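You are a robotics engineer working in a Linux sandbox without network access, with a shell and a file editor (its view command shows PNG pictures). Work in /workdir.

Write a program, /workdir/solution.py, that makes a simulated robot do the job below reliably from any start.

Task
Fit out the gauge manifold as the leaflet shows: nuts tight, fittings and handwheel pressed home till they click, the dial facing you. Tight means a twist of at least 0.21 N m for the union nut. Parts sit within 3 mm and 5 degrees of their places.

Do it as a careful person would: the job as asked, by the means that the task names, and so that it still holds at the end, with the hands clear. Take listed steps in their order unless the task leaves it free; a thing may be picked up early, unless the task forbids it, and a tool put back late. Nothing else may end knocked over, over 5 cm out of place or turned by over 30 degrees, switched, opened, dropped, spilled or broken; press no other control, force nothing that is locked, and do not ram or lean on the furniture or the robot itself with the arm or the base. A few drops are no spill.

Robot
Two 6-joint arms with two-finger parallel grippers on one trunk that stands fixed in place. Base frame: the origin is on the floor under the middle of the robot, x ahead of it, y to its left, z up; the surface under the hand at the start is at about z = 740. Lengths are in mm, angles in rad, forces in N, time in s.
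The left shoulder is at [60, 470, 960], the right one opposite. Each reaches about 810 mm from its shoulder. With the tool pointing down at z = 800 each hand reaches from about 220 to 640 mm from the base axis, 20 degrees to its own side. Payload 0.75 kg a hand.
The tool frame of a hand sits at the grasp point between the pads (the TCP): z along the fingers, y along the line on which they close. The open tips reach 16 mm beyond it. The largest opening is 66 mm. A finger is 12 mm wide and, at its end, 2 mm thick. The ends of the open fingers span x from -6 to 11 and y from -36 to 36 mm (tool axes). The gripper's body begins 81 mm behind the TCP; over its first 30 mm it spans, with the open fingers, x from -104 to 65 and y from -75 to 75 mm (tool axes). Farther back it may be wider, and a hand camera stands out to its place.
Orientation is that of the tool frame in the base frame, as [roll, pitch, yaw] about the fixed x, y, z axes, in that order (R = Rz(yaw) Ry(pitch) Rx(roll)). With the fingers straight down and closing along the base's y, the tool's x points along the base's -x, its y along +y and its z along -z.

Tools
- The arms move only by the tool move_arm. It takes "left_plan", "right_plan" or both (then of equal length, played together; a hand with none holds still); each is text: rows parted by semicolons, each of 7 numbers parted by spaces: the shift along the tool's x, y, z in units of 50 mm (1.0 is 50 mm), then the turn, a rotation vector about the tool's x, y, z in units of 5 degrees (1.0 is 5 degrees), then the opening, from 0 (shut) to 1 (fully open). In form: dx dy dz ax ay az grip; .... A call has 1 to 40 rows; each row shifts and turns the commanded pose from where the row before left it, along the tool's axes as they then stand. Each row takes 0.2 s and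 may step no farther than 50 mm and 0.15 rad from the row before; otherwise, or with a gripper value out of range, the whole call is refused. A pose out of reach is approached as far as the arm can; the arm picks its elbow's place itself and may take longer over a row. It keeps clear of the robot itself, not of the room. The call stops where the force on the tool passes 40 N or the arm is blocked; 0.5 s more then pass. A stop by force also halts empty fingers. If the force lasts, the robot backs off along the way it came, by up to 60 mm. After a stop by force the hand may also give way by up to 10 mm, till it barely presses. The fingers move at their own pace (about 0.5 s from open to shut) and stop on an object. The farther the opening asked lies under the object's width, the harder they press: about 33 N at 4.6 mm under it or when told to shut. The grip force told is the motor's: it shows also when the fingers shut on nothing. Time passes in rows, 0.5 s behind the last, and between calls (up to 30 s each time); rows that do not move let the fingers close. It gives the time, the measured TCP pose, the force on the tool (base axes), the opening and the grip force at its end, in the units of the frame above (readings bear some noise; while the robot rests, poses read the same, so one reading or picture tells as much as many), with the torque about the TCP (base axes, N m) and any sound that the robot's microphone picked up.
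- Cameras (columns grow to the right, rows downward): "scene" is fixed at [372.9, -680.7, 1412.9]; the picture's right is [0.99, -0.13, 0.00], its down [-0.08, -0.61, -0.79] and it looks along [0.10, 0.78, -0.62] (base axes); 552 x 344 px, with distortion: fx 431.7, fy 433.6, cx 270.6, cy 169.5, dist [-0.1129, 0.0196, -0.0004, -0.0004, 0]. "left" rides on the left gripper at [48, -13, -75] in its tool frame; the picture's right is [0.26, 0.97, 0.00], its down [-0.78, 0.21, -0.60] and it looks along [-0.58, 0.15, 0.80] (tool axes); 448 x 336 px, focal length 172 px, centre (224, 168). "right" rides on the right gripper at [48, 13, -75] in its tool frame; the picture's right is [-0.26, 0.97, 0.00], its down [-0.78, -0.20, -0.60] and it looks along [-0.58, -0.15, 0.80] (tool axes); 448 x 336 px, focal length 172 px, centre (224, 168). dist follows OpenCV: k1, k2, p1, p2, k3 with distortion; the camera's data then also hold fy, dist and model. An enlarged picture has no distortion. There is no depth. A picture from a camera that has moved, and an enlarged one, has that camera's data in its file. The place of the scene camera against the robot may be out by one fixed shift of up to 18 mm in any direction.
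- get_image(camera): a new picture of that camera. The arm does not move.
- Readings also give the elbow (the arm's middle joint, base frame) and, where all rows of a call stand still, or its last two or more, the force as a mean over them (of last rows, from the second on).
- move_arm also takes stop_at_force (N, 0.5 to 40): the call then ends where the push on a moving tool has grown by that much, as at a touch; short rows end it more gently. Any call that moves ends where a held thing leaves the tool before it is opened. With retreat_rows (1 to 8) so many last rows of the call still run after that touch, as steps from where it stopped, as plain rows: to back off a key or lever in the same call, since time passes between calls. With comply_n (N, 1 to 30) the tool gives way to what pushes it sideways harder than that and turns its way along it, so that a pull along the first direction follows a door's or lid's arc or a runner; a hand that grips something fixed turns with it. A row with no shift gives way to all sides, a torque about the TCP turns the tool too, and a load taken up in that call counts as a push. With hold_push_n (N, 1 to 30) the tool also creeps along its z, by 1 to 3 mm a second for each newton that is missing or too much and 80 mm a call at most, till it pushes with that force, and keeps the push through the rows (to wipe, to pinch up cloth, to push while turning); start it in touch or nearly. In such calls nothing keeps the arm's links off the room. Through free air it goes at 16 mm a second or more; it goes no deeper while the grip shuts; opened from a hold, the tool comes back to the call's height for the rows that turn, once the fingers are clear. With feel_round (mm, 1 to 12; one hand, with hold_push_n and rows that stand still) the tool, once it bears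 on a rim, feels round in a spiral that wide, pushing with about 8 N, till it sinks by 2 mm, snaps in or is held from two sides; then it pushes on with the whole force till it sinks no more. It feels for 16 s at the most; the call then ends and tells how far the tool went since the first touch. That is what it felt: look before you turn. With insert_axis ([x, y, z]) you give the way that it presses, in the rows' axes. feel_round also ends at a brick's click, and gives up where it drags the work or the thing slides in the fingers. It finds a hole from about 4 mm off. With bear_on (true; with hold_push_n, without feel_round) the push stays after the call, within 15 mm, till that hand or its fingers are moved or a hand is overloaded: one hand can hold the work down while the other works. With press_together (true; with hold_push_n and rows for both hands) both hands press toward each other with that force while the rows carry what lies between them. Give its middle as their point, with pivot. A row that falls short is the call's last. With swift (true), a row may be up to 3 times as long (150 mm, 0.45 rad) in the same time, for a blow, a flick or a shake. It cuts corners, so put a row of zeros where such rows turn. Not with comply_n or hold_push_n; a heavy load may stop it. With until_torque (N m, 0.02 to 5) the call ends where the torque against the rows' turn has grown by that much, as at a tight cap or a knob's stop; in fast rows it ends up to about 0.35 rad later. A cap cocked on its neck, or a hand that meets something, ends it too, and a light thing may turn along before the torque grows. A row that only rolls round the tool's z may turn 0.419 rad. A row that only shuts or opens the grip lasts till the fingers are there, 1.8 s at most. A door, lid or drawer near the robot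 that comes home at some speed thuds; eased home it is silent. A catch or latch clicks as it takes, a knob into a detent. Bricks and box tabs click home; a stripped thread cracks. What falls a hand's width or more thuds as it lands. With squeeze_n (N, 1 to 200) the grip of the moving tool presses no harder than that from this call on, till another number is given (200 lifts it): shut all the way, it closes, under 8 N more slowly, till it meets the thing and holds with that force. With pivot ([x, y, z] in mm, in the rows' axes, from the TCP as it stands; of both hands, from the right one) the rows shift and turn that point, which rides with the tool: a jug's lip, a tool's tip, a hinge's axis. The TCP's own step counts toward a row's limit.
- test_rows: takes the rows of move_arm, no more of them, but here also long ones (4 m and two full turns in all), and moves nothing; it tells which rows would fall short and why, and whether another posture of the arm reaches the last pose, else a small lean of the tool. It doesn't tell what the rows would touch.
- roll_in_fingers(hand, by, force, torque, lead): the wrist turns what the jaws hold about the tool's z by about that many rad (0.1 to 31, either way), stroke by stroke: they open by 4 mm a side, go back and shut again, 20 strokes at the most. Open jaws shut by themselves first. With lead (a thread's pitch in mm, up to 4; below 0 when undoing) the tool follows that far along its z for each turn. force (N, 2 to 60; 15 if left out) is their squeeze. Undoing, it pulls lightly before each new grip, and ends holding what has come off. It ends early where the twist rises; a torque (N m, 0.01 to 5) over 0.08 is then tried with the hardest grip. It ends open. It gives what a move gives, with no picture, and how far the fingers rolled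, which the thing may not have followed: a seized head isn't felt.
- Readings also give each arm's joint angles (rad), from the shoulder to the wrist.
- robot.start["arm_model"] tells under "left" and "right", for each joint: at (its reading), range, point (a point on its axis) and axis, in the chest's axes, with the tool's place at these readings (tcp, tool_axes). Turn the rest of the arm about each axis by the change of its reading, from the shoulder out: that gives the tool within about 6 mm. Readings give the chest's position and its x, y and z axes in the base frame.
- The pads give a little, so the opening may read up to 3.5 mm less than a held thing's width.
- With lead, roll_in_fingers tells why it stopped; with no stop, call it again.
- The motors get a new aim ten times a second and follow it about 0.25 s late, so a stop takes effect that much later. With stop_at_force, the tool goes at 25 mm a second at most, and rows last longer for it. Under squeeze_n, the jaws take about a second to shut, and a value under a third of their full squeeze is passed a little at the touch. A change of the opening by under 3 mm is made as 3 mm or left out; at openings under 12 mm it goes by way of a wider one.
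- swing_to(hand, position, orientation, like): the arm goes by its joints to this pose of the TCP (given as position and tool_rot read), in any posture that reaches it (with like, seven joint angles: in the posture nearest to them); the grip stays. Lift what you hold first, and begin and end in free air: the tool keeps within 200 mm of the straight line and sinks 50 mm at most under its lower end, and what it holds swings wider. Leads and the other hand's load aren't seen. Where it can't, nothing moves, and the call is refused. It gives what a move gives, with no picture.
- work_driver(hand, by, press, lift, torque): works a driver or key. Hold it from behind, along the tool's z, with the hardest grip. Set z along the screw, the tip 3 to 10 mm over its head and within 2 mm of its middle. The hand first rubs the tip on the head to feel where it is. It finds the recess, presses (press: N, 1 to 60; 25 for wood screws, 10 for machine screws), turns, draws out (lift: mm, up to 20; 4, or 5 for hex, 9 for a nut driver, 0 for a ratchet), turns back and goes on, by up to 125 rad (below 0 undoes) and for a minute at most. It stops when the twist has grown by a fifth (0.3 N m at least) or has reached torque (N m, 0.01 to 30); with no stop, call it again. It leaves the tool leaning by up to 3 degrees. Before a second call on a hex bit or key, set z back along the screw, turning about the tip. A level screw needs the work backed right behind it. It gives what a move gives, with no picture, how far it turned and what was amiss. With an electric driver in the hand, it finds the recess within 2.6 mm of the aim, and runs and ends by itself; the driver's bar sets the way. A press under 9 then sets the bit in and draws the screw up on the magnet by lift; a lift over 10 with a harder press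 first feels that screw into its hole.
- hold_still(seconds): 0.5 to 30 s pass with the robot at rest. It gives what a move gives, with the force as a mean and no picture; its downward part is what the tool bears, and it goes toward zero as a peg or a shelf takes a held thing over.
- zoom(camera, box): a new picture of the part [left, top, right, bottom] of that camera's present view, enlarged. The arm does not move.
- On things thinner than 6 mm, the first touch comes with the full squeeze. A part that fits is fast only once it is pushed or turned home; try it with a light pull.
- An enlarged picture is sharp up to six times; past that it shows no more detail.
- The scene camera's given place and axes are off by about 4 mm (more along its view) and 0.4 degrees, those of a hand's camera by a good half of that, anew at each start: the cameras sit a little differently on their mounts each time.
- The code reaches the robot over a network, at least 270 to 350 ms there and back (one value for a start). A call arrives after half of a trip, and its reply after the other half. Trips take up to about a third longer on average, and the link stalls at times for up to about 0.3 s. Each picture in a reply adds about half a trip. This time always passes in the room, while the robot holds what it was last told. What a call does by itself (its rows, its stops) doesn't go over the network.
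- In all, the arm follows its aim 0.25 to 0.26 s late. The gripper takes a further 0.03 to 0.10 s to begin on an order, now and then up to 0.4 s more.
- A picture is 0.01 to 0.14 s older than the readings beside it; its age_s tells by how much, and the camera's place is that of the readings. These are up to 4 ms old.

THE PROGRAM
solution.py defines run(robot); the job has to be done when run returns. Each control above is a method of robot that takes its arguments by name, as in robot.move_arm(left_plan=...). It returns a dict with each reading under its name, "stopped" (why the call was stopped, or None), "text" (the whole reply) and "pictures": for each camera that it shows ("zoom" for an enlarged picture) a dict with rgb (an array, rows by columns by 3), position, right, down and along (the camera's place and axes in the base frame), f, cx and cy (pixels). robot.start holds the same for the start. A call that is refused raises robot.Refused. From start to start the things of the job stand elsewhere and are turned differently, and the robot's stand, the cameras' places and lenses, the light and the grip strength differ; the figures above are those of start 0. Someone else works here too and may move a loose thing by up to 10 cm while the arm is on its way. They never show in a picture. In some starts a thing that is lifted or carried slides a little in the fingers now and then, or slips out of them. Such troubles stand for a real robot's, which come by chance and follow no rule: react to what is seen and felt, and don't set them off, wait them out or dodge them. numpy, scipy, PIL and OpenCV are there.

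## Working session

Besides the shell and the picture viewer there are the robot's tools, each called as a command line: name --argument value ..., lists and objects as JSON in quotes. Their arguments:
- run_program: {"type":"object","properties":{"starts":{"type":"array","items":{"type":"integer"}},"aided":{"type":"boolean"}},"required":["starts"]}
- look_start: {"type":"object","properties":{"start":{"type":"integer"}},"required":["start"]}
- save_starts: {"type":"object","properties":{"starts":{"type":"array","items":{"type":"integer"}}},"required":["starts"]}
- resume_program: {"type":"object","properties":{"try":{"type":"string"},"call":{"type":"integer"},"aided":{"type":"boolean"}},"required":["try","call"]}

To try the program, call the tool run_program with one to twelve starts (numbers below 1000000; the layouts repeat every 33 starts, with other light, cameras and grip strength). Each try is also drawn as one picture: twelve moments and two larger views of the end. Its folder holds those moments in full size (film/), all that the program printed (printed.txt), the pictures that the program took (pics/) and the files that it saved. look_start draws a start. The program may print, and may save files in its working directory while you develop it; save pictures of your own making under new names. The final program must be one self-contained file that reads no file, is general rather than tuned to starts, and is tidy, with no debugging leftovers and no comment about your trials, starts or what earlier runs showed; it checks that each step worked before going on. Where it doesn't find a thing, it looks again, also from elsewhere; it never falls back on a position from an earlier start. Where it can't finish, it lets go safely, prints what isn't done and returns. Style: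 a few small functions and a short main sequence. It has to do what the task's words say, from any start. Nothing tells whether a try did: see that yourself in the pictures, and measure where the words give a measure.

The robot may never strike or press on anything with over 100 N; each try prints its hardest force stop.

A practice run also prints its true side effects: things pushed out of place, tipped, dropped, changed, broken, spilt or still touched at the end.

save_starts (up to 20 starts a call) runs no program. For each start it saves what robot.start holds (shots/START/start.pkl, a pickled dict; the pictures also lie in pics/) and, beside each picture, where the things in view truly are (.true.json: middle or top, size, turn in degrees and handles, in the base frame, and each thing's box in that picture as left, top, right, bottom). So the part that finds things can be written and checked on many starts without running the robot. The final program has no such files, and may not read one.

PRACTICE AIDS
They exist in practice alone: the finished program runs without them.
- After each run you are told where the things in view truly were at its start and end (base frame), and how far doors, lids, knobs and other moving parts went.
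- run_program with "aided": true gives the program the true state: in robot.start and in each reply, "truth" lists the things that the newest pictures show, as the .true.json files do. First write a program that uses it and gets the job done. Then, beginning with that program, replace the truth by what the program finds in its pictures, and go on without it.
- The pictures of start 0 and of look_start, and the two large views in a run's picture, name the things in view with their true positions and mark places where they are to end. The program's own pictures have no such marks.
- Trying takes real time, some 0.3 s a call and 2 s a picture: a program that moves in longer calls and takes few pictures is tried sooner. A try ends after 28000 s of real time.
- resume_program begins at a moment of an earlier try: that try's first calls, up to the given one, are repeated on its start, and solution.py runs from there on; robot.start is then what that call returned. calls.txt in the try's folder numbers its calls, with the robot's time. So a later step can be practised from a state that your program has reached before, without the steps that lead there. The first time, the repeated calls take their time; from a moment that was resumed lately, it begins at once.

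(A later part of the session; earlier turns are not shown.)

```bash
cd /workdir/dev; cat src/10_geometry.py src/20_vision.py
```

```text
"""Fit out the gauge manifold: ferrules, union nuts, fittings, handwheel.

All places are in the manifold's frame (mm): the origin is on the bench under
the bar, x runs across it away from the robot, y along it and z up.  Each arm
calibrates itself in that frame from its own camera's pictures of the manifold.
"""
from contextlib import suppress
from dataclasses import dataclass
from functools import cache
from itertools import islice

import cv2
import numpy as np
from scipy.ndimage import gaussian_filter1d
from scipy.spatial.transform import Rotation

UP = np.array([0.0, 0.0, 1.0])
BENCH_Z = 740.0

# The manifold and its rack.
PORTS = {"dial": 120.0, "sensor": 54.0, "vent": -12.0, "hose": -78.0}
PORT_TOP, VALVE_Y, STEM_TOP = 56.0, -140.0, 62.0
FEET_Y = (87.0, -111.0)
RACK_X = 110.0
SLOTS = {"vent": -110.0, "dial": -40.0, "hose": 30.0, "sensor": 100.0}

# Each part as slices from its foot up: from, to, half sizes in x and y, radius.
SHAPES = {
    "ferrule": [(0, 12, 0, 0, 8)],
    "nut": [(0, 18.5, 0, 0, 16)],
    "handwheel": [(0, 14, 0, 0, 8), (14, 24, 0, 0, 16.5)],
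    "hose": [(0, 40, 0, 0, 6), (40, 52, 0, 0, 9), (52, 78, 0, 0, 7)],
    "vent": [(0, 40, 0, 0, 6), (40, 56, 0, 0, 11), (56, 70, 0, 0, 12.5)],
    "sensor": [(0, 40, 0, 0, 6), (40, 88, 0, 0, 15), (88, 96, 0, 0, 6)],
    "dial": [(0, 47, 0, 0, 7), (54, 89, 11, 24.5, 0), (47, 96, 11, 17, 0)],
}

# The arms.
UPPER_ARM, FOREARM, HAND, ELBOW_BEND = 305.87, 300.0, 199.8, 0.196
SHOULDERS = {"left": np.array([60.0, 470.0, 960.0]), "right": np.array([60.0, -470.0, 960.0])}
FULL_OPENING = 66.0
PAD_X, TIP_Z = 3.15, 16.0


class Failed(Exception):
    """A step could not be done."""


class Upset(Failed):
    """A move did not go as planned, but the step may be tried again."""


# ---------------------------------------------------------------- geometry

def vec(*values):
    return np.array(values, float)


def unit(v):
    return v / np.linalg.norm(v, axis=-1, keepdims=True)


def rot_z(a):
    c, s, o = np.cos(a), np.sin(a), 0.0 * a
    return np.array([[c, s, o], [-s, c, o], [o, o, o + 1]]).T


def rot_y(a):
    c, s, o = np.cos(a), np.sin(a), 0.0 * a
    return np.array([[c, o, -s], [o, o + 1, o], [s, o, c]]).T


def turn(rotvec):
    return Rotation.from_rotvec(rotvec).as_matrix()


def rotvec(R):
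    return Rotation.from_matrix(R).as_rotvec()


def attitude(yaw, tilt):
    """Tool axes: fingers down, leaning `tilt` degrees toward the heading `yaw`."""
    return rot_z(np.radians(yaw)) @ rot_y(np.pi - np.radians(tilt))


@dataclass
class Pose:
    """A place and axes, or a row of such."""
    p: np.ndarray
    R: np.ndarray

    def __matmul__(self, other):
        if isinstance(other, Pose):
            return Pose(self.p + (self.R @ other.p[..., None])[..., 0], self.R @ other.R)
        return (self.p[:, None] if self.p.ndim > 1 else self.p) + np.asarray(other, float) @ self.R.swapaxes(-1, -2)

    def __getitem__(self, which):
        return Pose(self.p[which], self.R[which])

    def inv(self):
        return Pose(-self.R.T @ self.p, self.R.T)

    def shifted(self, by):
        return Pose(self.p + by, self.R)

    def nudged(self, step):
        """Shifted by step[:3] and turned about its own origin by step[3:]."""
        return Pose(self.p + step[:3], turn(step[3:]) @ self.R)

    def minus(self, other):
        return np.r_[self.p - other.p, rotvec(self.R @ other.R.T)]

    def swung(self, centre, angle):
        """Turned about the upright line through `centre`."""
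        Q = rot_z(angle)
        return Pose(centre + Q @ (self.p - centre), Q @ self.R)


def upright(p, yaw=0.0):
    return Pose(np.array(p, float), rot_z(yaw))


def links(q):
    """Joint points, joint axes and tool pose, measured from the shoulder."""
    waist = rot_z(q[0])
    fore = waist @ rot_y(q[1] + q[2])
    rolled = fore @ rot_z(q[3])
    R = rolled @ rot_y(q[4]) @ rot_z(q[5])
    elbow = UPPER_ARM * (waist @ rot_y(q[1] + ELBOW_BEND))[:, 2]
    wrist = elbow + FOREARM * fore[:, 2]
    points = np.array([0 * UP, 0 * UP, elbow, wrist, wrist, wrist])
    axes = np.array([UP, waist[:, 1], waist[:, 1], fore[:, 2], rolled[:, 1], R[:, 2]])
    return points, axes, Pose(wrist + HAND * R[:, 2], R)


def forward(q):
    return links(q)[2]


def inverse(pose):
    """Joint angles for a tool pose measured from the shoulder."""
    x, y, z = (pose.p - HAND * pose.R[..., 2]).T
    bend = np.arccos(np.clip((x * x + y * y + z * z - UPPER_ARM ** 2 - FOREARM ** 2) / (2 * UPPER_ARM * FOREARM), -1, 1))
    lean = np.arctan2(np.hypot(x, y), z) - np.arctan2(FOREARM * np.sin(bend), UPPER_ARM + FOREARM * np.cos(bend))
    waist = np.arctan2(y, x)
    W = (rot_y(-lean - bend) @ rot_z(-waist) @ pose.R).T
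    return vec(waist, lean - ELBOW_BEND, bend + ELBOW_BEND, np.arctan2(W[2, 1], W[2, 0]),
               np.arccos(np.clip(W[2, 2], -1, 1)), np.arctan2(W[1, 2], -W[0, 2])).T


def jacobian(q, point):
    """How a point riding on the tool shifts, and the tool turns, with each joint."""
    points, axes, _ = links(q)
    return np.vstack([np.cross(axes, point - points).T, axes.T])


def solid(x, y, z0, z1, half_x=0.0, half_y=0.0, radius=0.0):
    """An upright box, cylinder or rounded box."""
    return vec(x, y, z0, z1, half_x, half_y, radius)


def beyond(a, b):
    """Signed distance to a corner, from those to its two faces."""
    return np.where((a > 0) & (b > 0), np.sqrt(a * a + b * b), np.maximum(a, b))


def distances(points, solids):
    """Signed distance from each point to each solid."""
    s, p = np.asarray(solids), points[..., None, :]
    side = beyond(np.abs(p[..., 0] - s[:, 0]) - s[:, 4], np.abs(p[..., 1] - s[:, 1]) - s[:, 5]) - s[:, 6]
    return beyond(side, np.maximum(s[:, 2] - p[..., 2], p[..., 2] - s[:, 3]))


def clearance(points, solids, enough=20.0):
    """The least distance from a cloud of points, or from each of several, to the solids, up to `enough`."""
    s, corners = np.asarray(solids), points.reshape(-1, 3)
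    half = s[:, 4:6] + s[:, 6:] + enough
    near = ((np.c_[s[:, :2] - half, s[:, 2] - enough] < corners.max(0))
            & (np.c_[s[:, :2] + half, s[:, 3] + enough] > corners.min(0))).all(1)
    return distances(points, s[near]).min((-2, -1), initial=enough)


def hidden(eye, points, solids):
    """Which points have a solid's bounding box between them and the eye."""
    s = np.asarray(solids)
    half = s[:, 4:6] + 0.9 * s[:, 6:] - 0.5
    low, high = np.c_[s[:, :2] - half, s[:, 2] + 0.5], np.c_[s[:, :2] + half, s[:, 3] - 0.5]
    start, way = points[:, None], (eye - points)[:, None] + 1e-9
    a, b = (low - start) / way, (high - start) / way
    enter, leave = np.minimum(a, b).max(-1), np.maximum(a, b).min(-1)
    return ((enter < leave) & (leave > 0) & (enter < 1)).any(1)


def fixture_solids():
    solids = [solid(0, -4.7, 10, 38, 18.5, 164), solid(0, 172, 10, 38, 15, 14),
              solid(0, VALVE_Y, 38, 50, radius=13), solid(0, VALVE_Y, 50, STEM_TOP, radius=4),
              solid(RACK_X, -5, 0, 25, 15, 130), solid(RACK_X, -5, 0, 6.5, 15, 148)]
    solids += [solid(0, y, 0, 10.5, 39, 10.5) for y in FEET_Y]
    solids += [solid(x, y, 10, 13.7, radius=5.8) for x in (-31, 31) for y in FEET_Y]
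    return solids + [solid(0, y, 38, PORT_TOP, radius=12.5) for y in PORTS.values()]


@dataclass(eq=False)
class Part:
    """A part, with its frame at the middle of its foot and z along its axis."""
    kind: str
    pose: Pose
    fitted: bool = False

    @property
    def foot(self):
        return self.pose.p

    @property
    def standing(self):
        return self.pose.R[2, 2] > 0.97

    @property
    def middle(self):
        return self.pose @ middle_of(self.kind)

    def solids(self):
        solids, square = [], abs(self.pose.R[0, 0]) > 0.98
        for z0, z1, half_x, half_y, radius in SHAPES[self.kind]:
            if self.standing:
                x, y, _ = self.pose @ (UP * (z0 + z1) / 2)
                size = (half_x, half_y, radius) if square else (0, 0, np.hypot(half_x, half_y) + radius)
                solids.append(solid(x, y, self.foot[2] + z0, self.foot[2] + z1, *size))
            else:
                thick = radius + half_x
                spine = lattice([0], np.linspace(-1, 1, 3 if half_y else 1) * max(half_y - thick, 0),
                                np.linspace(z0 + 4, z1 - 4, int((z1 - z0) / 10) + 1))
                solids += [solid(x, y, 0, z + thick, radius=thick) for x, y, z in self.pose @ spine]
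        return solids


def middle_of(kind):
    return UP * SHAPES[kind][-1][1] / 2


def ring(z, radius, count):
    a = np.arange(count) * 2 * np.pi / count
    return np.c_[radius * np.cos(a), radius * np.sin(a), np.full(count, z)]


@cache
def hull_points(kind):
    return np.concatenate([ring(z, radius, 10) if radius else lattice([-half_x, half_x], [-half_y, 0, half_y], [z])
                           for z0, z1, half_x, half_y, radius in SHAPES[kind] for z in np.linspace(z0, z1, 3)])


def finger_corners(width, side):
    """Cross-sections (level, corner, xyz) of one finger in the tool frame."""
    levels = [(TIP_Z, -1.7, 8.0, 0.0, 2.4), (-32, -20, 18.5, 4.7, 23), (-48, -29, 30, 6, 26), (-72, -20, 21, 6, 27)]
    return np.array([[(x, side * (width / 2 + y), z) for x, y in ((x0, y0), (x1, y0), (x1, y1), (x0, y1))]
                     for z, x0, x1, y0, y1 in levels])


def lattice(xs, ys, zs):
    return np.stack(np.meshgrid(xs, ys, zs), -1).reshape(-1, 3).astype(float)


@cache
def hand_points(width, side):
    """Points on the fingers, and on the gripper's body and camera, in the tool frame."""
    fingers = []
    for corners in (finger_corners(width, 1), finger_corners(width, -1)):
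        rings = np.concatenate([np.linspace(a, b, count)[:-1] for a, b, count in zip(corners, corners[1:], (10, 4, 4))])
        fingers.append(np.linspace(rings, np.roll(rings, 1, 1), 4)[:-1].reshape(-1, 3))
    across, camera = np.linspace(-75, 75, 13), -side * vec(2, 13, 24)
    body = [lattice([-18, 0, 18], across, [-75]), lattice([-26, 26], across, [-97]),
            lattice(np.linspace(-102, -38, 6), np.linspace(-24, 24, 5), [-94]),
            lattice([55], camera, [-71]), lattice([43, 67], camera, [-83]),
            lattice([25], [-25, 0, 25], np.arange(-112, -215, -12))]
    return np.concatenate(fingers), np.concatenate(body)


# ---------------------------------------------------------------- pictures

class Picture:
    """A pinhole picture, the pose of its camera and the pixels that the hand covers."""

    def __init__(self, data, pose=None):
        self.rgb = data["rgb"].astype(np.float32)
        self.f, self.centre = data["f"], vec(data["cx"], data["cy"]) - 0.5
        self.size = vec(*self.rgb.shape[1::-1])
        axes = turn(rotvec(np.column_stack([data["right"], data["down"], data["along"]])))
        self.pose = pose or Pose(np.array(data["position"], float), axes)
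        self.covered = np.zeros(self.rgb.shape[:2], np.uint8)
        grey = self.rgb.mean(2)
        self.grey = grey / np.clip(np.percentile(grey, 75), 60, None)
        red, green, blue = cv2.split(np.log(cv2.GaussianBlur(self.rgb, (0, 0), 0.7) + 15))
        self.colour = cv2.merge([0.3 * (red + green + blue), red - green, green - blue])

    def pixels(self, local):
        return self.centre + self.f * local[..., :2] / np.maximum(local[..., 2:], 1.0)

    def project(self, points):
        return self.pixels(self.pose.inv() @ points)

    def on_level(self, uv, z):
        """Where the ray through a pixel meets the height z."""
        ray = self.pose.R @ np.r_[(uv - self.centre) / self.f, 1.0]
        return self.pose.p + ray * (z - self.pose.p[2]) / min(ray[2], -1e-6)

    def paint(self, mask, points, border):
        """Mark in a mask the convex body that the points span."""
        hull = cv2.convexHull(self.project(points).clip(-1e4, 1e4).astype(np.int32))
        cv2.fillConvexPoly(mask, hull, 1)
        cv2.polylines(mask, [hull], True, 1, border)

    def shows(self, uv):
        inside = ((uv > 3) & (uv < self.size - 4)).all(-1)
        u, v = np.moveaxis(np.round(uv).clip(0, self.size - 1).astype(int), -1, 0)
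        return inside & (self.covered[v, u] == 0)


# An edge model is an array (sample, 3, xyz) of point, tangent and way to the brighter side.

def line(a, b, bright, count):
    a, b = vec(*a), vec(*b)
    points = a + (np.arange(count)[:, None] + 0.5) / count * (b - a)
    return np.stack(np.broadcast_arrays(points, unit(b - a), vec(*bright)), 1)


def circle(centre, radius, bright_outside, count=24):
    a = np.arange(count) * 2 * np.pi / count
    out = np.c_[np.cos(a), np.sin(a), 0 * a]
    return np.stack([vec(*centre) + radius * out, np.cross(UP, out), out if bright_outside else -out], 1)


def hexagon(centre, radius):
    corners = [centre + radius * vec(np.sin(a), np.cos(a), 0) for a in np.arange(7) * np.pi / 3]
    return np.concatenate([line(a, b, unit(centre - (a + b) / 2), 2) for a, b in zip(corners, corners[1:])])


def outline(a, b, out, z0, z1, eye, bright_outside, count):
    """The outline of an upright face from a to b: its foot if it faces the eye, else its top."""
    out = vec(*out, 0)
    z = z0 if (eye[:2] - a) @ out[:2] > 0 else z1
    return line((*a, z), (*b, z), out if bright_outside else -out, count)


def fixture_edges(eye):
    edges = [hexagon(vec(x, y, 13.7), 5.8) for x in (-31, 31) for y in FEET_Y]
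    edges += [hexagon(vec(RACK_X + 0.7, y, 6.7), 5.9) for y in (-144.8, 135.2)]
    for y in PORTS.values():
        edges += [circle((0, y, PORT_TOP), 8.77, True), circle((0, y, PORT_TOP), 11.73, False)]
    edges.append(outline((-15, -168.5), (15, -168.5), (0, -1), 9.6, 38.1, eye, False, 5))
    for s in (-1, 1):
        edges.append(outline((18.5 * s, -165), (18.5 * s, 155), (s, 0), 9.6, 38.1, eye, False, 30))
        x = RACK_X + 0.7 + 14.9 * s
        edges.append(outline((x, -130), (x, 120), (s, 0), 0, 25, eye, True, 24))
        for y in FEET_Y:
            edges.append(outline((39.2 * s, y - 8), (39.2 * s, y + 8), (s, 0), 0, 10.6, eye, True, 5))
            edges += [outline((22 * s, y + 10.5 * t), (38 * s, y + 10.5 * t), (0, t), 0, 10.6, eye, True, 5)
                      for t in (-1, 1)]
    return np.concatenate(edges)


def finger_edges(width):
    edges = []
    for s in (-1, 1):
        y = s * width / 2
        outer, back = vec(8.0, y + 2.4 * s, TIP_Z), vec(0.206, 0.425 * s, -1)
        inner, flank = vec(-1.7, y, TIP_Z), vec(-0.35, 0.096 * s, -1)
        edges += [line(outer + back, outer + 25 * back, (0, s, 1), 14),
                  line((7.0, y, TIP_Z), (-0.7, y, TIP_Z), (0, -s, 0), 10),
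                  line(inner + flank, inner + 40 * flank, (0, -s, 0), 14)]
    return np.concatenate(edges)


def project_edges(pic, edges, in_camera):
    """Pixels of the samples and their normals toward the brighter side."""
    points = edges[:, 0]
    uv = pic.pixels(in_camera @ points)
    along = pic.pixels(in_camera @ (points + 0.1 * edges[:, 1])) - uv
    bright = pic.pixels(in_camera @ (points + 0.1 * edges[:, 2])) - uv
    normal = unit(np.c_[-along[:, 1], along[:, 0]] + 1e-12)
    return uv, normal * np.sign((normal * bright).sum(1))[:, None]


def find_steps(image, uv, normal, reach):
    """Offset along each normal of the best step (dark to bright, or any change of colour), and its strength."""
    t = np.arange(-reach - 2, reach + 2.01, 0.5)
    at = (uv[:, None] + t[:, None] * normal[:, None]).astype(np.float32)
    profile = cv2.remap(image, at, None, cv2.INTER_LINEAR, borderMode=cv2.BORDER_REPLICATE)
    slope = 2 * gaussian_filter1d(profile, 1.6, axis=1, order=1, mode="nearest")
    if image.ndim == 3:
        slope = np.linalg.norm(slope, axis=2)
    peak = (slope >= np.roll(slope, 1, 1)) & (slope >= np.roll(slope, -1, 1)) & (np.abs(t) <= reach)
    merit = np.where(peak, slope * np.exp(-0.5 * (t / reach) ** 2), 0)
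    i, k = np.arange(len(uv)), merit.argmax(1).clip(1, len(t) - 2)
    before, top, after = slope[i, k - 1], slope[i, k], slope[i, k + 1]
    offset = t[k] + 0.25 * (before - after) / np.minimum(before - 2 * top + after, -1e-6)
    return offset, np.where(merit[i, k] > 0, top, 0)


PROBES = np.diag([1e-2] * 3 + [1e-4] * 3)


@dataclass
class Fit:
    pose: Pose
    information: np.ndarray
    found: int
    share: float

    @property
    def merit(self):
        return self.found * self.share ** 2


def align(pic, model, prior, spread, reach, start=None, thing=None):
    """Refine a pose until the model's edges lie on the picture's.

    model(pose) gives pairs of image and edges.  The pose is that of the edges'
    frame, or, where `thing` gives that frame, the pose of the camera.
    `spread` is the covariance of `prior`, `reach` the first search range in pixels.
    """
    pose, stiffness = start or prior, np.linalg.inv(spread)
    finest = 1.5 * np.sqrt(pic.f / 172)
    in_camera = (lambda x: x.inv() @ thing) if thing else (lambda x: pic.pose.inv() @ x)
    for reach in np.geomspace(max(reach, 1.5 * finest), finest, 5):
        points, normals, targets, weights = [], [], [], []
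        for image, edges in model(pose):
            uv, normal = project_edges(pic, edges, in_camera(pose))
            seen = pic.shows(uv)
            if not seen.any():
                return Fit(pose, np.zeros((6, 6)), 0, 0.0)
            offset, strength = find_steps(image, uv[seen], normal[seen], reach)
            points.append(edges[seen, 0])
            normals.append(normal[seen])
            targets.append(uv[seen] + offset[:, None] * normal[seen])
            weights.append(np.clip(strength / 0.05, 0, 1) * (strength > 0.012))
        points, normals, targets, weights = map(np.concatenate, (points, normals, targets, weights))

        def misfit(x):
            return ((pic.pixels(in_camera(x) @ points) - targets) * normals).sum(1)

        for _ in range(3):
            r = misfit(pose)
            J = np.array([(misfit(pose.nudged(d)) - r) / d.sum() for d in PROBES]).T
            w = weights ** 2 / (1 + (4 * r / reach) ** 2) / (0.4 * reach) ** 2
            information = J.T @ (w[:, None] * J)
            pose = pose.nudged(-np.linalg.solve(information + stiffness,
                                                J.T @ (w * r) + stiffness @ pose.minus(prior)))
    good = (weights > 0.25) & (np.abs(misfit(pose)) < 0.5 * finest)
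    return Fit(pose, information, int(good.sum()), good.sum() / max(len(good), 1))


def spread_of(shift, degrees):
    return np.diag(np.r_[np.broadcast_to(shift, 3), np.radians(np.broadcast_to(degrees, 3))] ** 2.0)


def edge_field(image, blur, floor):
    """Gradient directions of the image, fading out where it is flat."""
    smooth = cv2.GaussianBlur(image, (0, 0), blur)
    gradient = np.dstack([cv2.Sobel(smooth, cv2.CV_32F, 1, 0), cv2.Sobel(smooth, cv2.CV_32F, 0, 1)]) / 8
    return gradient / (np.linalg.norm(gradient, axis=2, keepdims=True) + floor)


def coarse_turns(pic, edges, degrees):
    """The few turns of the camera, within so many degrees, that best lay the edges on the picture."""
    field = edge_field(pic.grey, 1.6 * pic.f / 172, 0.012) * (pic.covered == 0)[..., None]
    _, normal = project_edges(pic, edges, pic.pose.inv())
    across, about = np.arange(-degrees, degrees + 0.1, 0.8), np.arange(-degrees, degrees + 0.1, 2.0) * 0.7
    turns = np.radians(np.stack(np.meshgrid(across, across, about), -1).reshape(-1, 3))
    local = pic.pose.inv() @ edges[:, 0]
    score = []
    for chunk in np.array_split(turns, len(turns) // 500 + 1):
        uv = pic.pixels(local @ turn(chunk))
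        u, v = np.moveaxis(np.round(uv).clip(0, pic.size - 1).astype(int), -1, 0)
        score.append((field[v, u] * normal).sum((1, 2)))
    score, best = np.concatenate(score), []
    for _ in range(4):
        best.append(turns[score.argmax()])
        score[np.linalg.norm((turns - best[-1]) * [1, 1, 0.5], axis=1) < np.radians(2)] = -np.inf
    return [Pose(pic.pose.p, pic.pose.R @ turn(t)) for t in best]


def locate_camera(pic, solids, spread):
    """Fit the camera's pose to the manifold in its picture; None if the manifold is not made out."""
    def model(pose):
        edges = fixture_edges(pose.p)
        return [(pic.grey, edges[~hidden(pose.p, edges[:, 0], solids)])]

    distance = np.linalg.norm(pic.pose.p - vec(0, np.clip(pic.pose.p[1], -150, 150), 40))
    doubt = np.sqrt(np.diag(spread)[3:].max()) + np.sqrt(np.diag(spread)[:3].max()) / distance
    if doubt > np.radians(1.2):
        starts, reach = coarse_turns(pic, model(pic.pose)[0][1], min(13, 3 * np.degrees(doubt))), 0.035
    else:
        starts, reach = [pic.pose], 2.5 * doubt
    fit = max((align(pic, model, pic.pose, spread, reach * pic.f, start, upright([0, 0, 0])) for start in starts),
              key=lambda fit: fit.merit)
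    return fit if fit.found >= (100 if len(starts) > 1 else 30) and fit.share > 0.55 else None


def colour_blobs(pic, channel):
    """Middles of the largest patches in which one colour channel clearly leads."""
    rgb = cv2.GaussianBlur(pic.rgb, (0, 0), 1)
    lead = (rgb[..., channel] + 10) / (np.delete(rgb, channel, 2).max(2) + 10)
    mask = (lead > (1.7, 1.25, 1.45)[channel]) & (pic.covered == 0)
    _, _, stats, middles = cv2.connectedComponentsWithStats(mask.astype(np.uint8))
    order = 1 + np.argsort(-stats[1:, cv2.CC_STAT_AREA])[:12]
    return [(middles[i], stats[i, cv2.CC_STAT_AREA]) for i in order]


def guess_manifold(pic, bench=BENCH_Z):
    """Rough pose of the manifold in the picture's frame, from the red vent and the blue sensor in the rack."""
    def candidates(channel, height, face):
        for uv, area in colour_blobs(pic, channel):
            place = pic.on_level(uv, bench + height)
            size = area * ((pic.pose.inv() @ place)[2] / pic.f) ** 2 / face
            if 0.25 < size < 2.5:
                yield place, abs(np.log(size))

    span, guesses = SLOTS["sensor"] - SLOTS["vent"], []
    for vent, vent_doubt in candidates(0, 68, 600):
        for sensor, sensor_doubt in candidates(2, 70, 1400):
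            way = sensor - vent
            stretch, heading = np.hypot(*way[:2]) / span, np.arctan2(-way[0], way[1])
            if 0.8 < stretch < 1.25 and abs(heading) < 0.8:
                middle = vec(*(vent + sensor)[:2] / 2, bench)
                origin = middle - rot_z(heading) @ vec(RACK_X, SLOTS["vent"] + span / 2, 0)
                guesses.append((vent_doubt + sensor_doubt + 8 * abs(stretch - 1), Pose(origin, rot_z(heading))))
    return min(guesses, key=lambda guess: guess[0])[1] if guesses else None
```

```bash
cd /workdir/dev; cat src/25_parts.py src/30_arm.py
```

```text
# ---------------------------------------------------------------- seeing the parts

# Each part as a body of revolution: heights over its foot and radii, outside and in its bore.
STEM = [(0.5, 5.8), (39.8, 5.8)]
PROFILES = {
    "ferrule": ([(0, 7.05), (0.8, 8.05), (11, 8.05), (12, 7.05)], [(0, 7.05), (1, 6.05), (11, 6.05), (12, 7.05)]),
    "nut": ([(1, 16.2), (17.7, 15.9), (18.5, 15.4)], [(0.4, 12.3), (14.4, 12.3), (14.4, 6.6), (17.3, 6.6), (18.5, 7.5)]),
    "handwheel": ([(0.3, 7.6), (14.5, 7.6), (14.5, 15.8), (23, 15.8), (24, 15.05)], []),
    "hose": (STEM + [(39.8, 8.85), (52, 8.85), (55.3, 6.85), (63.4, 5.1), (63.4, 6.85), (71.4, 5.1), (71.4, 6.85),
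                     (78.2, 4.7)], [(0.5, 3.7), (78.2, 3.7)]),
    "vent": (STEM + [(39.8, 10.9), (56.3, 10.9), (56.3, 12.45), (69.4, 12.35)], []),
    "sensor": (STEM + [(39.8, 14), (49.4, 14), (49.4, 14.95), (84.8, 14.95), (87.9, 13), (87.9, 5.9), (95.8, 5.9)], []),
    "dial": (STEM, []),
}
DIAL_FACE = vec(-10.7, 0, 71.3)
FURTHER_BODIES = {
    "dial": [(Pose(DIAL_FACE, rot_y(np.pi / 2)), [(0, 22.5), (2, 24.6), (21, 24.6)], [])],
    "handwheel": [(upright(lobe), [(15.5, 5.5), (22.5, 5.5)], []) for lobe in ring(0, 12.3, 6)],
}

# Tilts of its axis in which each part can rest on the bench.
RESTS = {"ferrule": (0, 90), "nut": (0, 90, 180), "handwheel": (0, 60, 90, 180), "hose": (90,), "vent": (85,),
         "sensor": (90,), "dial": (90, -90)}


def resting(kind, tilt, heading, place):
    """The pose of a part that rests on the bench with its middle over a place."""
    R = rot_z(np.radians(heading)) @ rot_y(np.radians(tilt))
    return Pose(vec(*(place - R @ middle_of(kind))[:2], -(hull_points(kind) @ R[2]).min()), R)


def body_edges(profile, bore, eye):
    """Rings and outlines of a body of revolution, with the eye in its frame."""
    edges = [circle((0, 0, z), r, True, int(14 + 2 * r)) for z, r in dict.fromkeys(profile + bore)]
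    for (z0, r0), (z1, r1) in zip(profile, profile[1:]):
        if z1 - z0 > 5:
            level = (r0 + (r1 - r0) * (eye[2] - z0) / (z1 - z0)) / (np.hypot(*eye[:2]) + 1e-6)
            for side in (-1, 1) * int(abs(level) < 1):
                out = rot_z(np.arctan2(eye[1], eye[0]) + side * np.arccos(level))[:, 0]
                edges.append(line(r0 * out + z0 * UP, r1 * out + z1 * UP, out, int((z1 - z0) / 2.5)))
    return np.concatenate(edges)


def part_edges(kind, eye):
    """The edges of a part that an eye at this place in its frame can see."""
    edges, bodies = [], [(upright([0, 0, 0]), *PROFILES[kind])] + FURTHER_BODIES.get(kind, [])
    for frame, profile, bore in bodies:
        local = body_edges(profile, bore, frame.inv() @ eye) @ frame.R.T
        local[:, 0] += frame.p
        edges.append(local)
    edges = np.concatenate(edges)
    rays = edges[:, :1] + np.geomspace(0.4, 80, 40)[:, None] * unit(eye - edges[:, :1])
    for frame, profile, bore in bodies:
        x, y, z = np.moveaxis(frame.inv() @ rays, -1, 0)
        outer, inner = (np.interp(z, *np.transpose(wall), 0, 0) if wall else -1 for wall in (profile, bore))
        free = ~((inner + 0.05 < np.hypot(x, y)) & (np.hypot(x, y) < outer - 0.05)).any(1)
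        edges, rays = edges[free], rays[free]
    return edges


def gradient_tensor(colour, blur, mask=1.0):
    """Local power of the colour's gradient, and its part in one direction as a complex number of twice that angle."""
    gradient = (cv2.Sobel(colour, cv2.CV_32F, 1, 0) + 1j * cv2.Sobel(colour, cv2.CV_32F, 0, 1)) / 8
    doubled, power = mask * (gradient ** 2).sum(2), mask * (np.abs(gradient) ** 2).sum(2)
    real, imaginary, power = cv2.split(cv2.GaussianBlur(np.dstack([doubled.real, doubled.imag, power]), (0, 0), blur))
    return power, real + 1j * imaginary


def spread_in(frame, pose, shift, degrees):
    """The spread of a pose that rides on a frame which may shift along, and turn about, its own axes."""
    lever = np.kron(np.eye(2), frame.R)
    lever[:3, 3:] = np.cross(frame.R.T, pose.p - frame.p).T
    return lever @ spread_of(shift, degrees) @ lever.T


DRAWS = np.random.default_rng(0).normal(size=(2000, 6)) * np.linspace(0, 1, 2000)[:, None] ** 0.25 * 1.4


def best_draws(pic, field, edges, pose, guess, within, count):
    """Scores and poses of the best few, no two alike, of many poses that move the edges by about so many mm."""
    prior, stiffness = guess[0], np.linalg.inv(guess[1])
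    scale = pic.f / np.linalg.norm(pose.p - pic.pose.p)
    centre, normal = project_edges(pic, edges, pic.pose.inv() @ pose)
    J = np.array([((pic.project(pose.nudged(d) @ edges[:, 0]) - centre) * normal).sum(1) / d.sum() for d in PROBES])
    steps = DRAWS @ np.linalg.cholesky(np.linalg.inv(stiffness + J @ J.T / (len(edges) + 1) / (within * scale) ** 2)).T
    uv = pic.project(Pose(pose.p + steps[:, :3], turn(steps[:, 3:]) @ pose.R) @ edges[:, 0])
    u, v = np.moveaxis(np.round(uv).clip(0, pic.size - 1).astype(int), -1, 0)
    off = steps + pose.minus(prior)
    score = ((field[v, u] * (normal @ [1, -1j]) ** 2).real * pic.shows(uv)).sum(1) - 0.6 * (off @ stiffness * off).sum(1)
    for _ in range(count):
        best = score.argmax()
        yield score[best], pose.nudged(steps[best]), guess
        score[np.abs(uv - uv[best]).max((1, 2), initial=0) < min(within, 2) * scale] = -np.inf


def locate_part(pic, kind, guesses, solids=None):
    """Fit a part's pose to the picture, searching ever more finely round each guess (a pose and its spread)."""
    def model(pose):
        edges = part_edges(kind, pose.inv() @ pic.pose.p)
        if solids is not None:
            edges = edges[~hidden(pic.pose.p, pose @ edges[:, 0], solids)]
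        return [(pic.colour, edges)]

    scale = pic.f / np.linalg.norm(guesses[0][0].p - pic.pose.p)
    tracks = [(0, guess[0], guess) for guess in guesses]
    for blur, within, branches, kept in ((1.1, np.inf, 4, 10), (0.45, 0.8, 3, 6), (0.2, 0.35, 1, 3)):
        power, directed = gradient_tensor(pic.colour, max(1.0, blur * scale))
        field = directed / (power + 0.012 ** 2 / blur)
        tracks = [draw for _, pose, guess in tracks
                  for draw in best_draws(pic, field, model(pose)[0][1], pose, guess, within, branches)]
        tracks = sorted(tracks, key=lambda track: -track[0])[:kept]
    return max((align(pic, model, *guess, 0.5 * scale, pose) for _, pose, guess in tracks), key=lambda fit: fit.merit)


def spin_doubt(kind, for_dial=0.1):
    """By how many degrees to vary a part's turn about its own axis, which shows only in some kinds."""
    return {"handwheel": 20, "dial": for_dial}.get(kind, 0.1)


def rest_guesses(kind, tilt, spot):
    """Guesses of a part's pose in one of its rests, with some bit of it seen at a spot."""
    if tilt % 180 == 0:
        size = SHAPES[kind][-1][-1]
        return [(resting(kind, tilt, 0, spot), spread_of([0.6 * size, 0.6 * size, 1], [0.5, 0.5, spin_doubt(kind)]))]
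    shift = [0.6 * middle_of(kind)[2] + 4, 8, 4]
    poses = [(resting(kind, tilt, heading, spot), upright(spot, np.radians(heading))) for heading in range(0, 360, 20)]
    return [(pose, spread_in(frame, pose, shift, [1, 4, 7])) for pose, frame in poses]


def strange_spots(pic, solids):
    """Pixels where the picture shows something on the plain bench that is not known, the clearest first."""
    known = pic.covered.copy()
    for x, y, z0, z1, half_x, half_y, radius in solids:
        corners = lattice([x - half_x, x + half_x], [y - half_y, y + half_y], [z0, z1 + 1])
        pic.paint(known, (corners[:, None] + ring(0, radius + 1.5, 12)).reshape(-1, 3), 4)
    power, directed = gradient_tensor(pic.colour, 3, known == 0)
    cornered = np.sqrt(np.maximum(power - np.abs(directed), 0))
    v, u = np.nonzero((cornered == cv2.dilate(cornered, np.ones((11, 11)))) & (cornered > 0.018))
    return np.c_[u, v][np.argsort(-cornered[v, u])]


def in_view(pic, camera, points, solids):
    """Which points a picture like this one would show well from another pose of the camera."""
    local = camera.inv() @ points
    seen = pic.shows(pic.pixels(local)) & (np.linalg.norm(local, axis=1) < 420) & (local[:, 2] > 100)
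    seen[seen] = ~hidden(camera.p, points[seen], solids)
    return seen


def looks_right(pic, part):
    """Whether the picture's colour where a part was fitted goes with its kind and the side it has up."""
    def colour_within(points):
        patch = np.zeros_like(pic.covered)
        pic.paint(patch, part.pose @ points, 1)
        return np.median(pic.colour[patch > pic.covered], 0) if (patch > pic.covered).any() else np.zeros(3)

    if part.kind == "dial":
        face_up = part.pose.R[2, 0] < 0
        face = DIAL_FACE + ring(0 if face_up else 21, 16, 8) @ rot_y(np.pi / 2).T
        return (colour_within(face)[0] > np.median(pic.colour[..., 0]) - 0.3) == face_up
    _, redness, yellowness = colour_within(hull_points(part.kind)[-30:])
    by_colour = "handwheel" if redness < -0.22 else "nut" if redness + yellowness > 0.4 else "ferrule"
    return part.kind in (by_colour, *SLOTS)


# ---------------------------------------------------------------- the arms

READING_NOISE = spread_of(0.35, 0.08)
ENCODER_STEP = 2 * np.pi / 4096
JOINT_PLAY = np.radians([0.1, 1.15, 0.25, 0.1, 0.1, 0.17])
JOINT_STIFFNESS = 1000 * vec(43, 265, 227, 10.4, 37, 10.4)
JOINT_SAG = np.radians([0.0, 0.8, -0.1, 0.0, 0.25, 0.0])
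PAD = vec(PAD_X, 0, 11)


def by_joints(start, end):
    count = int(np.abs((end - start) / [0.05, 0.05, 0.08, 0.1, 0.1, 0.12]).max()) + 1
    return list(np.linspace(start, end, count + 1)[1:])


class Arm:
    """One arm with its calibration, its camera and what is known of its joints' friction.

    The calibration holds the shoulder's place (3), the joints' zero errors (6)
    and the error of the camera's mount (6).
    """

    def __init__(self, robot, name):
        self.robot, self.name = robot, name
        self.side, self.clicks = 1 if name == "left" else -1, 0
        self.take(robot.start)
        self.aim, self.unloaded, self.opening = self.q, self.q, FULL_OPENING
        self.sag, self.play, self.sense = JOINT_SAG.copy(), JOINT_PLAY.copy(), np.zeros(6)
        self.mount = self.read.inv() @ Picture(robot.start["pictures"][name]).pose
        self.mount_spread = spread_of(2.5, 0.3)
        self.place_in(upright([0, 0, 0]))
        self.held = self.grasp = None

    def take(self, reply):
        self.reply = reply
        self.read = Pose(vec(*reply[self.name + "_position"]),
                         Rotation.from_euler("xyz", reply[self.name + "_tool_rot"]).as_matrix())
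        coarse = np.delete(reply[self.name + "_joint angles"], 2) * [-self.side, 1, 1, -self.side, 1, -self.side]
        tool = forward(coarse)
        J = jacobian(coarse, tool.p)
        miss = self.read.shifted(-SHOULDERS[self.name]).minus(tool)
        self.q = coarse + ENCODER_STEP ** 2 / 12 * J.T @ np.linalg.solve(
            ENCODER_STEP ** 2 / 12 * J @ J.T + spread_of(0.25, 0.05), miss)
        self.width = reply[self.name + "_grip_width"]
        self.clicks += "snap" in reply.get("text", "")
        return reply

    # Calibration.

    def place_in(self, manifold):
        """Begin the calibration anew from a rough pose of the manifold in the base frame."""
        self.manifold, self.sightings = manifold, []
        self.first = np.r_[manifold.inv() @ SHOULDERS[self.name], -rotvec(manifold.R)[2], np.zeros(11)]
        self.calibration = self.first.copy()
        self.first_spread = np.diag(np.r_[18, 18, 5, np.radians([2.5, 1, 1, 3, 2, 3]), np.zeros(6)] ** 2)
        self.first_spread[9:, 9:] = self.mount_spread
        self.spread = self.first_spread

    @property
    def shoulder(self):
        return self.calibration[:3]

    @property
    def eye(self):
        """The camera's pose in the tool frame."""
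        return self.mount.nudged(self.calibration[9:])

    def tool_at(self, q):
        return forward(q + self.calibration[3:9]).shifted(self.shoulder)

    @property
    def pose(self):
        return self.tool_at(self.q)

    def joints_for(self, pose):
        return inverse(pose.shifted(-self.shoulder)) - self.calibration[3:9]

    def camera_at(self, q):
        """The camera's pose and its derivative by the calibration."""
        tool = self.tool_at(q)
        camera = tool @ self.eye
        joints = jacobian(q + self.calibration[3:9], camera.p - self.shoulder)
        return camera, np.hstack([np.eye(6)[:, :3], joints, np.kron(np.eye(2), tool.R)])

    def learn(self, fit):
        """Add a sighting of the manifold and solve the calibration again."""
        weight = np.linalg.solve(np.eye(6) + fit.information @ READING_NOISE, fit.information)
        self.sightings.append((self.q, fit.pose, weight))
        stiffness = np.linalg.inv(self.first_spread)
        for _ in range(3 if len(self.sightings) < 6 else 1):
            normal, pull = stiffness.copy(), stiffness @ (self.first - self.calibration)
            for q, seen, weight in self.sightings:
                camera, J = self.camera_at(q)
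                miss = seen.minus(camera)
                trust = 1.0 if len(self.sightings) < 6 else 1 / (1 + miss @ weight @ miss / 30)
                normal += trust * J.T @ weight @ J
                pull += trust * J.T @ weight @ miss
            self.spread = np.linalg.inv(normal)
            self.calibration = self.calibration + self.spread @ pull

    def measure_mount(self):
        """Find the camera's place on the hand from the open fingertips in its picture."""
        reply = self.robot.zoom(camera=self.name, box=[144, 92, 304, 212])
        pic = Picture(reply["pictures"]["zoom"], self.mount)
        edges, tool = finger_edges(self.width), upright([0, 0, 0])
        dark = np.minimum(pic.rgb.mean(2), 70) / 130
        rough = align(pic, lambda _: [(dark, edges)], self.mount, self.mount_spread, 30, thing=tool)
        fit = align(pic, lambda _: [(pic.grey, edges)], self.mount, self.mount_spread, 5, rough.pose, tool)
        if fit.share < 0.75:
            return False
        self.mount = fit.pose
        self.mount_spread = np.linalg.inv(fit.information + np.linalg.inv(self.mount_spread)) + spread_of(0.15, 0.02)
        return True

    # Pictures.

    def picture(self, around=None, radius=0.0):
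        """The whole view, or an enlarged one of a ball of that radius round a place."""
        camera = self.pose @ self.eye
        if around is None:
            data = self.robot.get_image(camera=self.name)["pictures"][self.name]
        else:
            view = self.robot.start["pictures"][self.name]
            local, size = camera.inv() @ around, vec(*view["rgb"].shape[1::-1])
            half = size / size[1] * np.clip(view["f"] * radius / local[2], size[1] / 12, size[1] / 2.1)
            middle = np.clip(vec(view["cx"], view["cy"]) + view["f"] * local[:2] / local[2], half, size - half)
            box = [int(v) for v in np.r_[middle - half, middle + half]]
            data = self.robot.zoom(camera=self.name, box=box)["pictures"]["zoom"]
        pic = Picture(data, camera)
        for side in (-1, 1):
            corners = self.pose @ finger_corners(self.width, side)
            pic.paint(pic.covered, corners[:2].reshape(-1, 3), 7)
            pic.paint(pic.covered, corners[1:].reshape(-1, 3), 7)
        return pic

    def sight(self, pic, solids):
        """Correct the picture's pose and the calibration by the manifold, if that is in view."""
        _, J = self.camera_at(self.q)
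        fit = locate_camera(pic, solids, J @ self.spread @ J.T + READING_NOISE)
        if fit:
            self.learn(fit)
            pic.pose = fit.pose
        return fit

    def look_in_hand(self):
        """Measure how the held part sits between the fingers."""
        kind, pose = self.held.kind, self.pose @ self.grasp
        pic = self.picture(pose @ middle_of(kind), middle_of(kind)[2] + 17)
        spin = spread_in(pose, pose, 0.01, [0.01, 0.01, spin_doubt(kind)])
        for slide, pivot in ((1.5, 2.5), (7, 9)):
            spread = spread_in(self.pose @ upright(PAD), pose, [slide, 0.5, slide], [1.2, pivot, 1.2]) + spin
            fit = locate_part(pic, kind, [(pose, spread)])
            if fit.found >= 25 and fit.share > 0.7:
                self.grasp = self.pose.inv() @ fit.pose
                return

    # Motion.

    def rows_through(self, aims):
        """Rows that lead the commanded pose through these joint angles."""
        rows = []
        for aim in aims:
            start, end = forward(self.aim), forward(aim)
            step = end.minus(start)
            count = int(max(np.linalg.norm(step[:3]) / 48, np.linalg.norm(step[3:]) / 0.145)) + 1
            for k in range(count):
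                R = start.nudged(step * k / count).R
                rows.append(np.r_[R.T @ step[:3] / 50, np.degrees(R.T @ step[3:]) / 5] / count)
            self.aim = aim
        return rows

    def play_rows(self, rows, **options):
        for at in range(0, len(rows), 40):
            plan = "; ".join(" ".join(f"{v:.5f}" for v in (*row, self.opening / FULL_OPENING))
                             for row in rows[at:at + 40])
            reply = self.take(self.robot.move_arm(**{self.name + "_plan": plan}, **options))
            if reply["stopped"] or "out of reach" in reply["text"]:
                self.aim = self.unloaded = self.q
                if options and "torque" in (reply["stopped"] or ""):
                    break
                raise Upset(reply["stopped"] or "a pose was out of reach")
        return self.reply

    def drive(self, path, push=None, **options):
        """Lead the joints along a path, aiming beyond it by their friction and sag.

        With `push`, the tool is in touch with something and presses down with that force.
        """
        aims, last, moved = [], self.q, False
        for q in path:
            moves = np.abs(q - last) > np.radians(0.015)
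            sense = np.where(moves, np.sign(q - last), self.sense * 0.3)
            self.unloaded = np.where(moves, q - self.sag, self.unloaded - self.sense * self.play) + sense * self.play
            aims.append(self.unloaded - (push or 0) * jacobian(q, forward(q).p)[2] / JOINT_STIFFNESS)
            self.sense, last, moved = sense, q, moves
        reply = self.play_rows(self.rows_through(aims) + [np.zeros(6)], **options)
        if push is None and not reply["stopped"]:
            self.sag = (self.sag + 0.5 * moved * (self.q - last)).clip(JOINT_SAG - 0.04, JOINT_SAG + 0.04)
        if self.held and not self.holding:
            raise Upset(f"the {self.held.kind} slipped out")
        return reply

    def step_to(self, goal, point, level):
        """Joint angles that bring a point of the tool to its place in the goal pose, or just over it if `level`.

        The waist and the wrist's pitch make the fine corrections, as they have the least friction.
        """
        miss = goal @ point - self.pose @ point
        J = jacobian(self.q + self.calibration[3:9], self.pose @ point - self.shoulder)[:3]
        step = self.joints_for(goal.shifted(-UP * miss[2] * level)) - self.q
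        step *= np.abs(step) > np.radians([np.inf, np.inf, 1.2, 0.5, np.inf, 0.7])
        fine = [0, 4] if level else [0, 4, 1]
        step[fine] = np.linalg.solve(J[:len(fine), fine], (miss - J @ step)[:len(fine)])
        return self.q + step

    def settle(self, goal, point, tolerance):
        """Bring a point of the tool exactly over its place in the goal pose; tell how far off it is."""
        for _ in range(10):
            miss = goal @ point - self.pose @ point
            if np.hypot(*miss[:2]) < tolerance and miss[2] > -1.2:
                break
            self.drive([self.step_to(goal, point, level=miss[2] > -1.2)])
        return goal @ point - self.pose @ point

    def press(self, goal, point, force, sink=1.0):
        """Push a point of the tool a step down (or pull it up) the line over its place in the goal pose.

        Tells its height over that place.
        """
        height = (self.pose @ point - goal @ point)[2]
        self.drive([self.step_to(goal.shifted(UP * (height - sink)), point, level=False)], push=force)
        return (self.pose @ point - goal @ point)[2]

    def lower(self, goal, point, tolerance, way=UP):
        """Come down to a pose in stages, keeping a point of the tool on the line that leads there."""
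        for _ in range(6):
            if (height := (self.pose @ point - goal @ point) @ way) > 6:
                self.go(goal.shifted(way * max(3, height - 14)), step=5)
        return self.settle(goal, point, tolerance)

    def ease(self):
        """Stop pushing."""
        self.drive([self.q], push=0)

    @property
    def holding(self):
        return self.width > 8 and self.opening == 0

    @property
    def twist(self):
        """The torque with which the wrist turns a thing clockwise about the vertical."""
        return vec(*self.reply[self.name + "_ft_torque"]) @ self.read.R[:, 2] / self.read.R[2, 2]

    def straight(self, goal, step=30.0, start=None):
        """Joint angles along the straight line to a pose."""
        start = start or self.pose
        way = goal.minus(start)
        count = int(max(np.linalg.norm(way[:3]) / step, np.linalg.norm(way[3:]) / 0.11)) + 1
        return [self.joints_for(start.nudged(way * k / count)) for k in range(1, count + 1)]

    def go(self, goal, step=30.0):
        self.drive(self.straight(goal, step))

    def swing(self, goal):
        """Go by the joints, in free air."""
        self.drive(by_joints(self.q, self.joints_for(goal)))

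    def swing_exactly(self, goal):
        """Swing to a pose given outright, so that the commanded pose is known from here on."""
        q = self.joints_for(goal)
        tool = forward(q).shifted(SHOULDERS[self.name])
        self.take(self.robot.swing_to(hand=self.name, position=tool.p.tolist(),
                                      orientation=Rotation.from_matrix(tool.R).as_euler("xyz").tolist()))
        self.aim = self.unloaded = self.q if self.reply["stopped"] else q

    def grip(self, opening):
        self.opening = opening
        self.play_rows([np.zeros(6)] * 2)

    def stretch(self, pose):
        """Distance from the shoulder to the wrist."""
        return np.linalg.norm(pose.p - HAND * pose.R[..., 2] - self.shoulder, axis=-1)

    def within_reach(self, pose, limit=595.0):
        """The pose, drawn in toward the shoulder if it lies too far out."""
        w = pose.p - HAND * pose.R[:, 2] - self.shoulder
        excess = np.hypot(*w[:2]) - np.sqrt(limit ** 2 - w[2] ** 2)
        return pose.shifted(-max(excess, 0) * unit(w * [1, 1, 0]))

    def heading_to(self, place):
        return np.degrees(np.arctan2(*(place - self.shoulder)[1::-1]))
```

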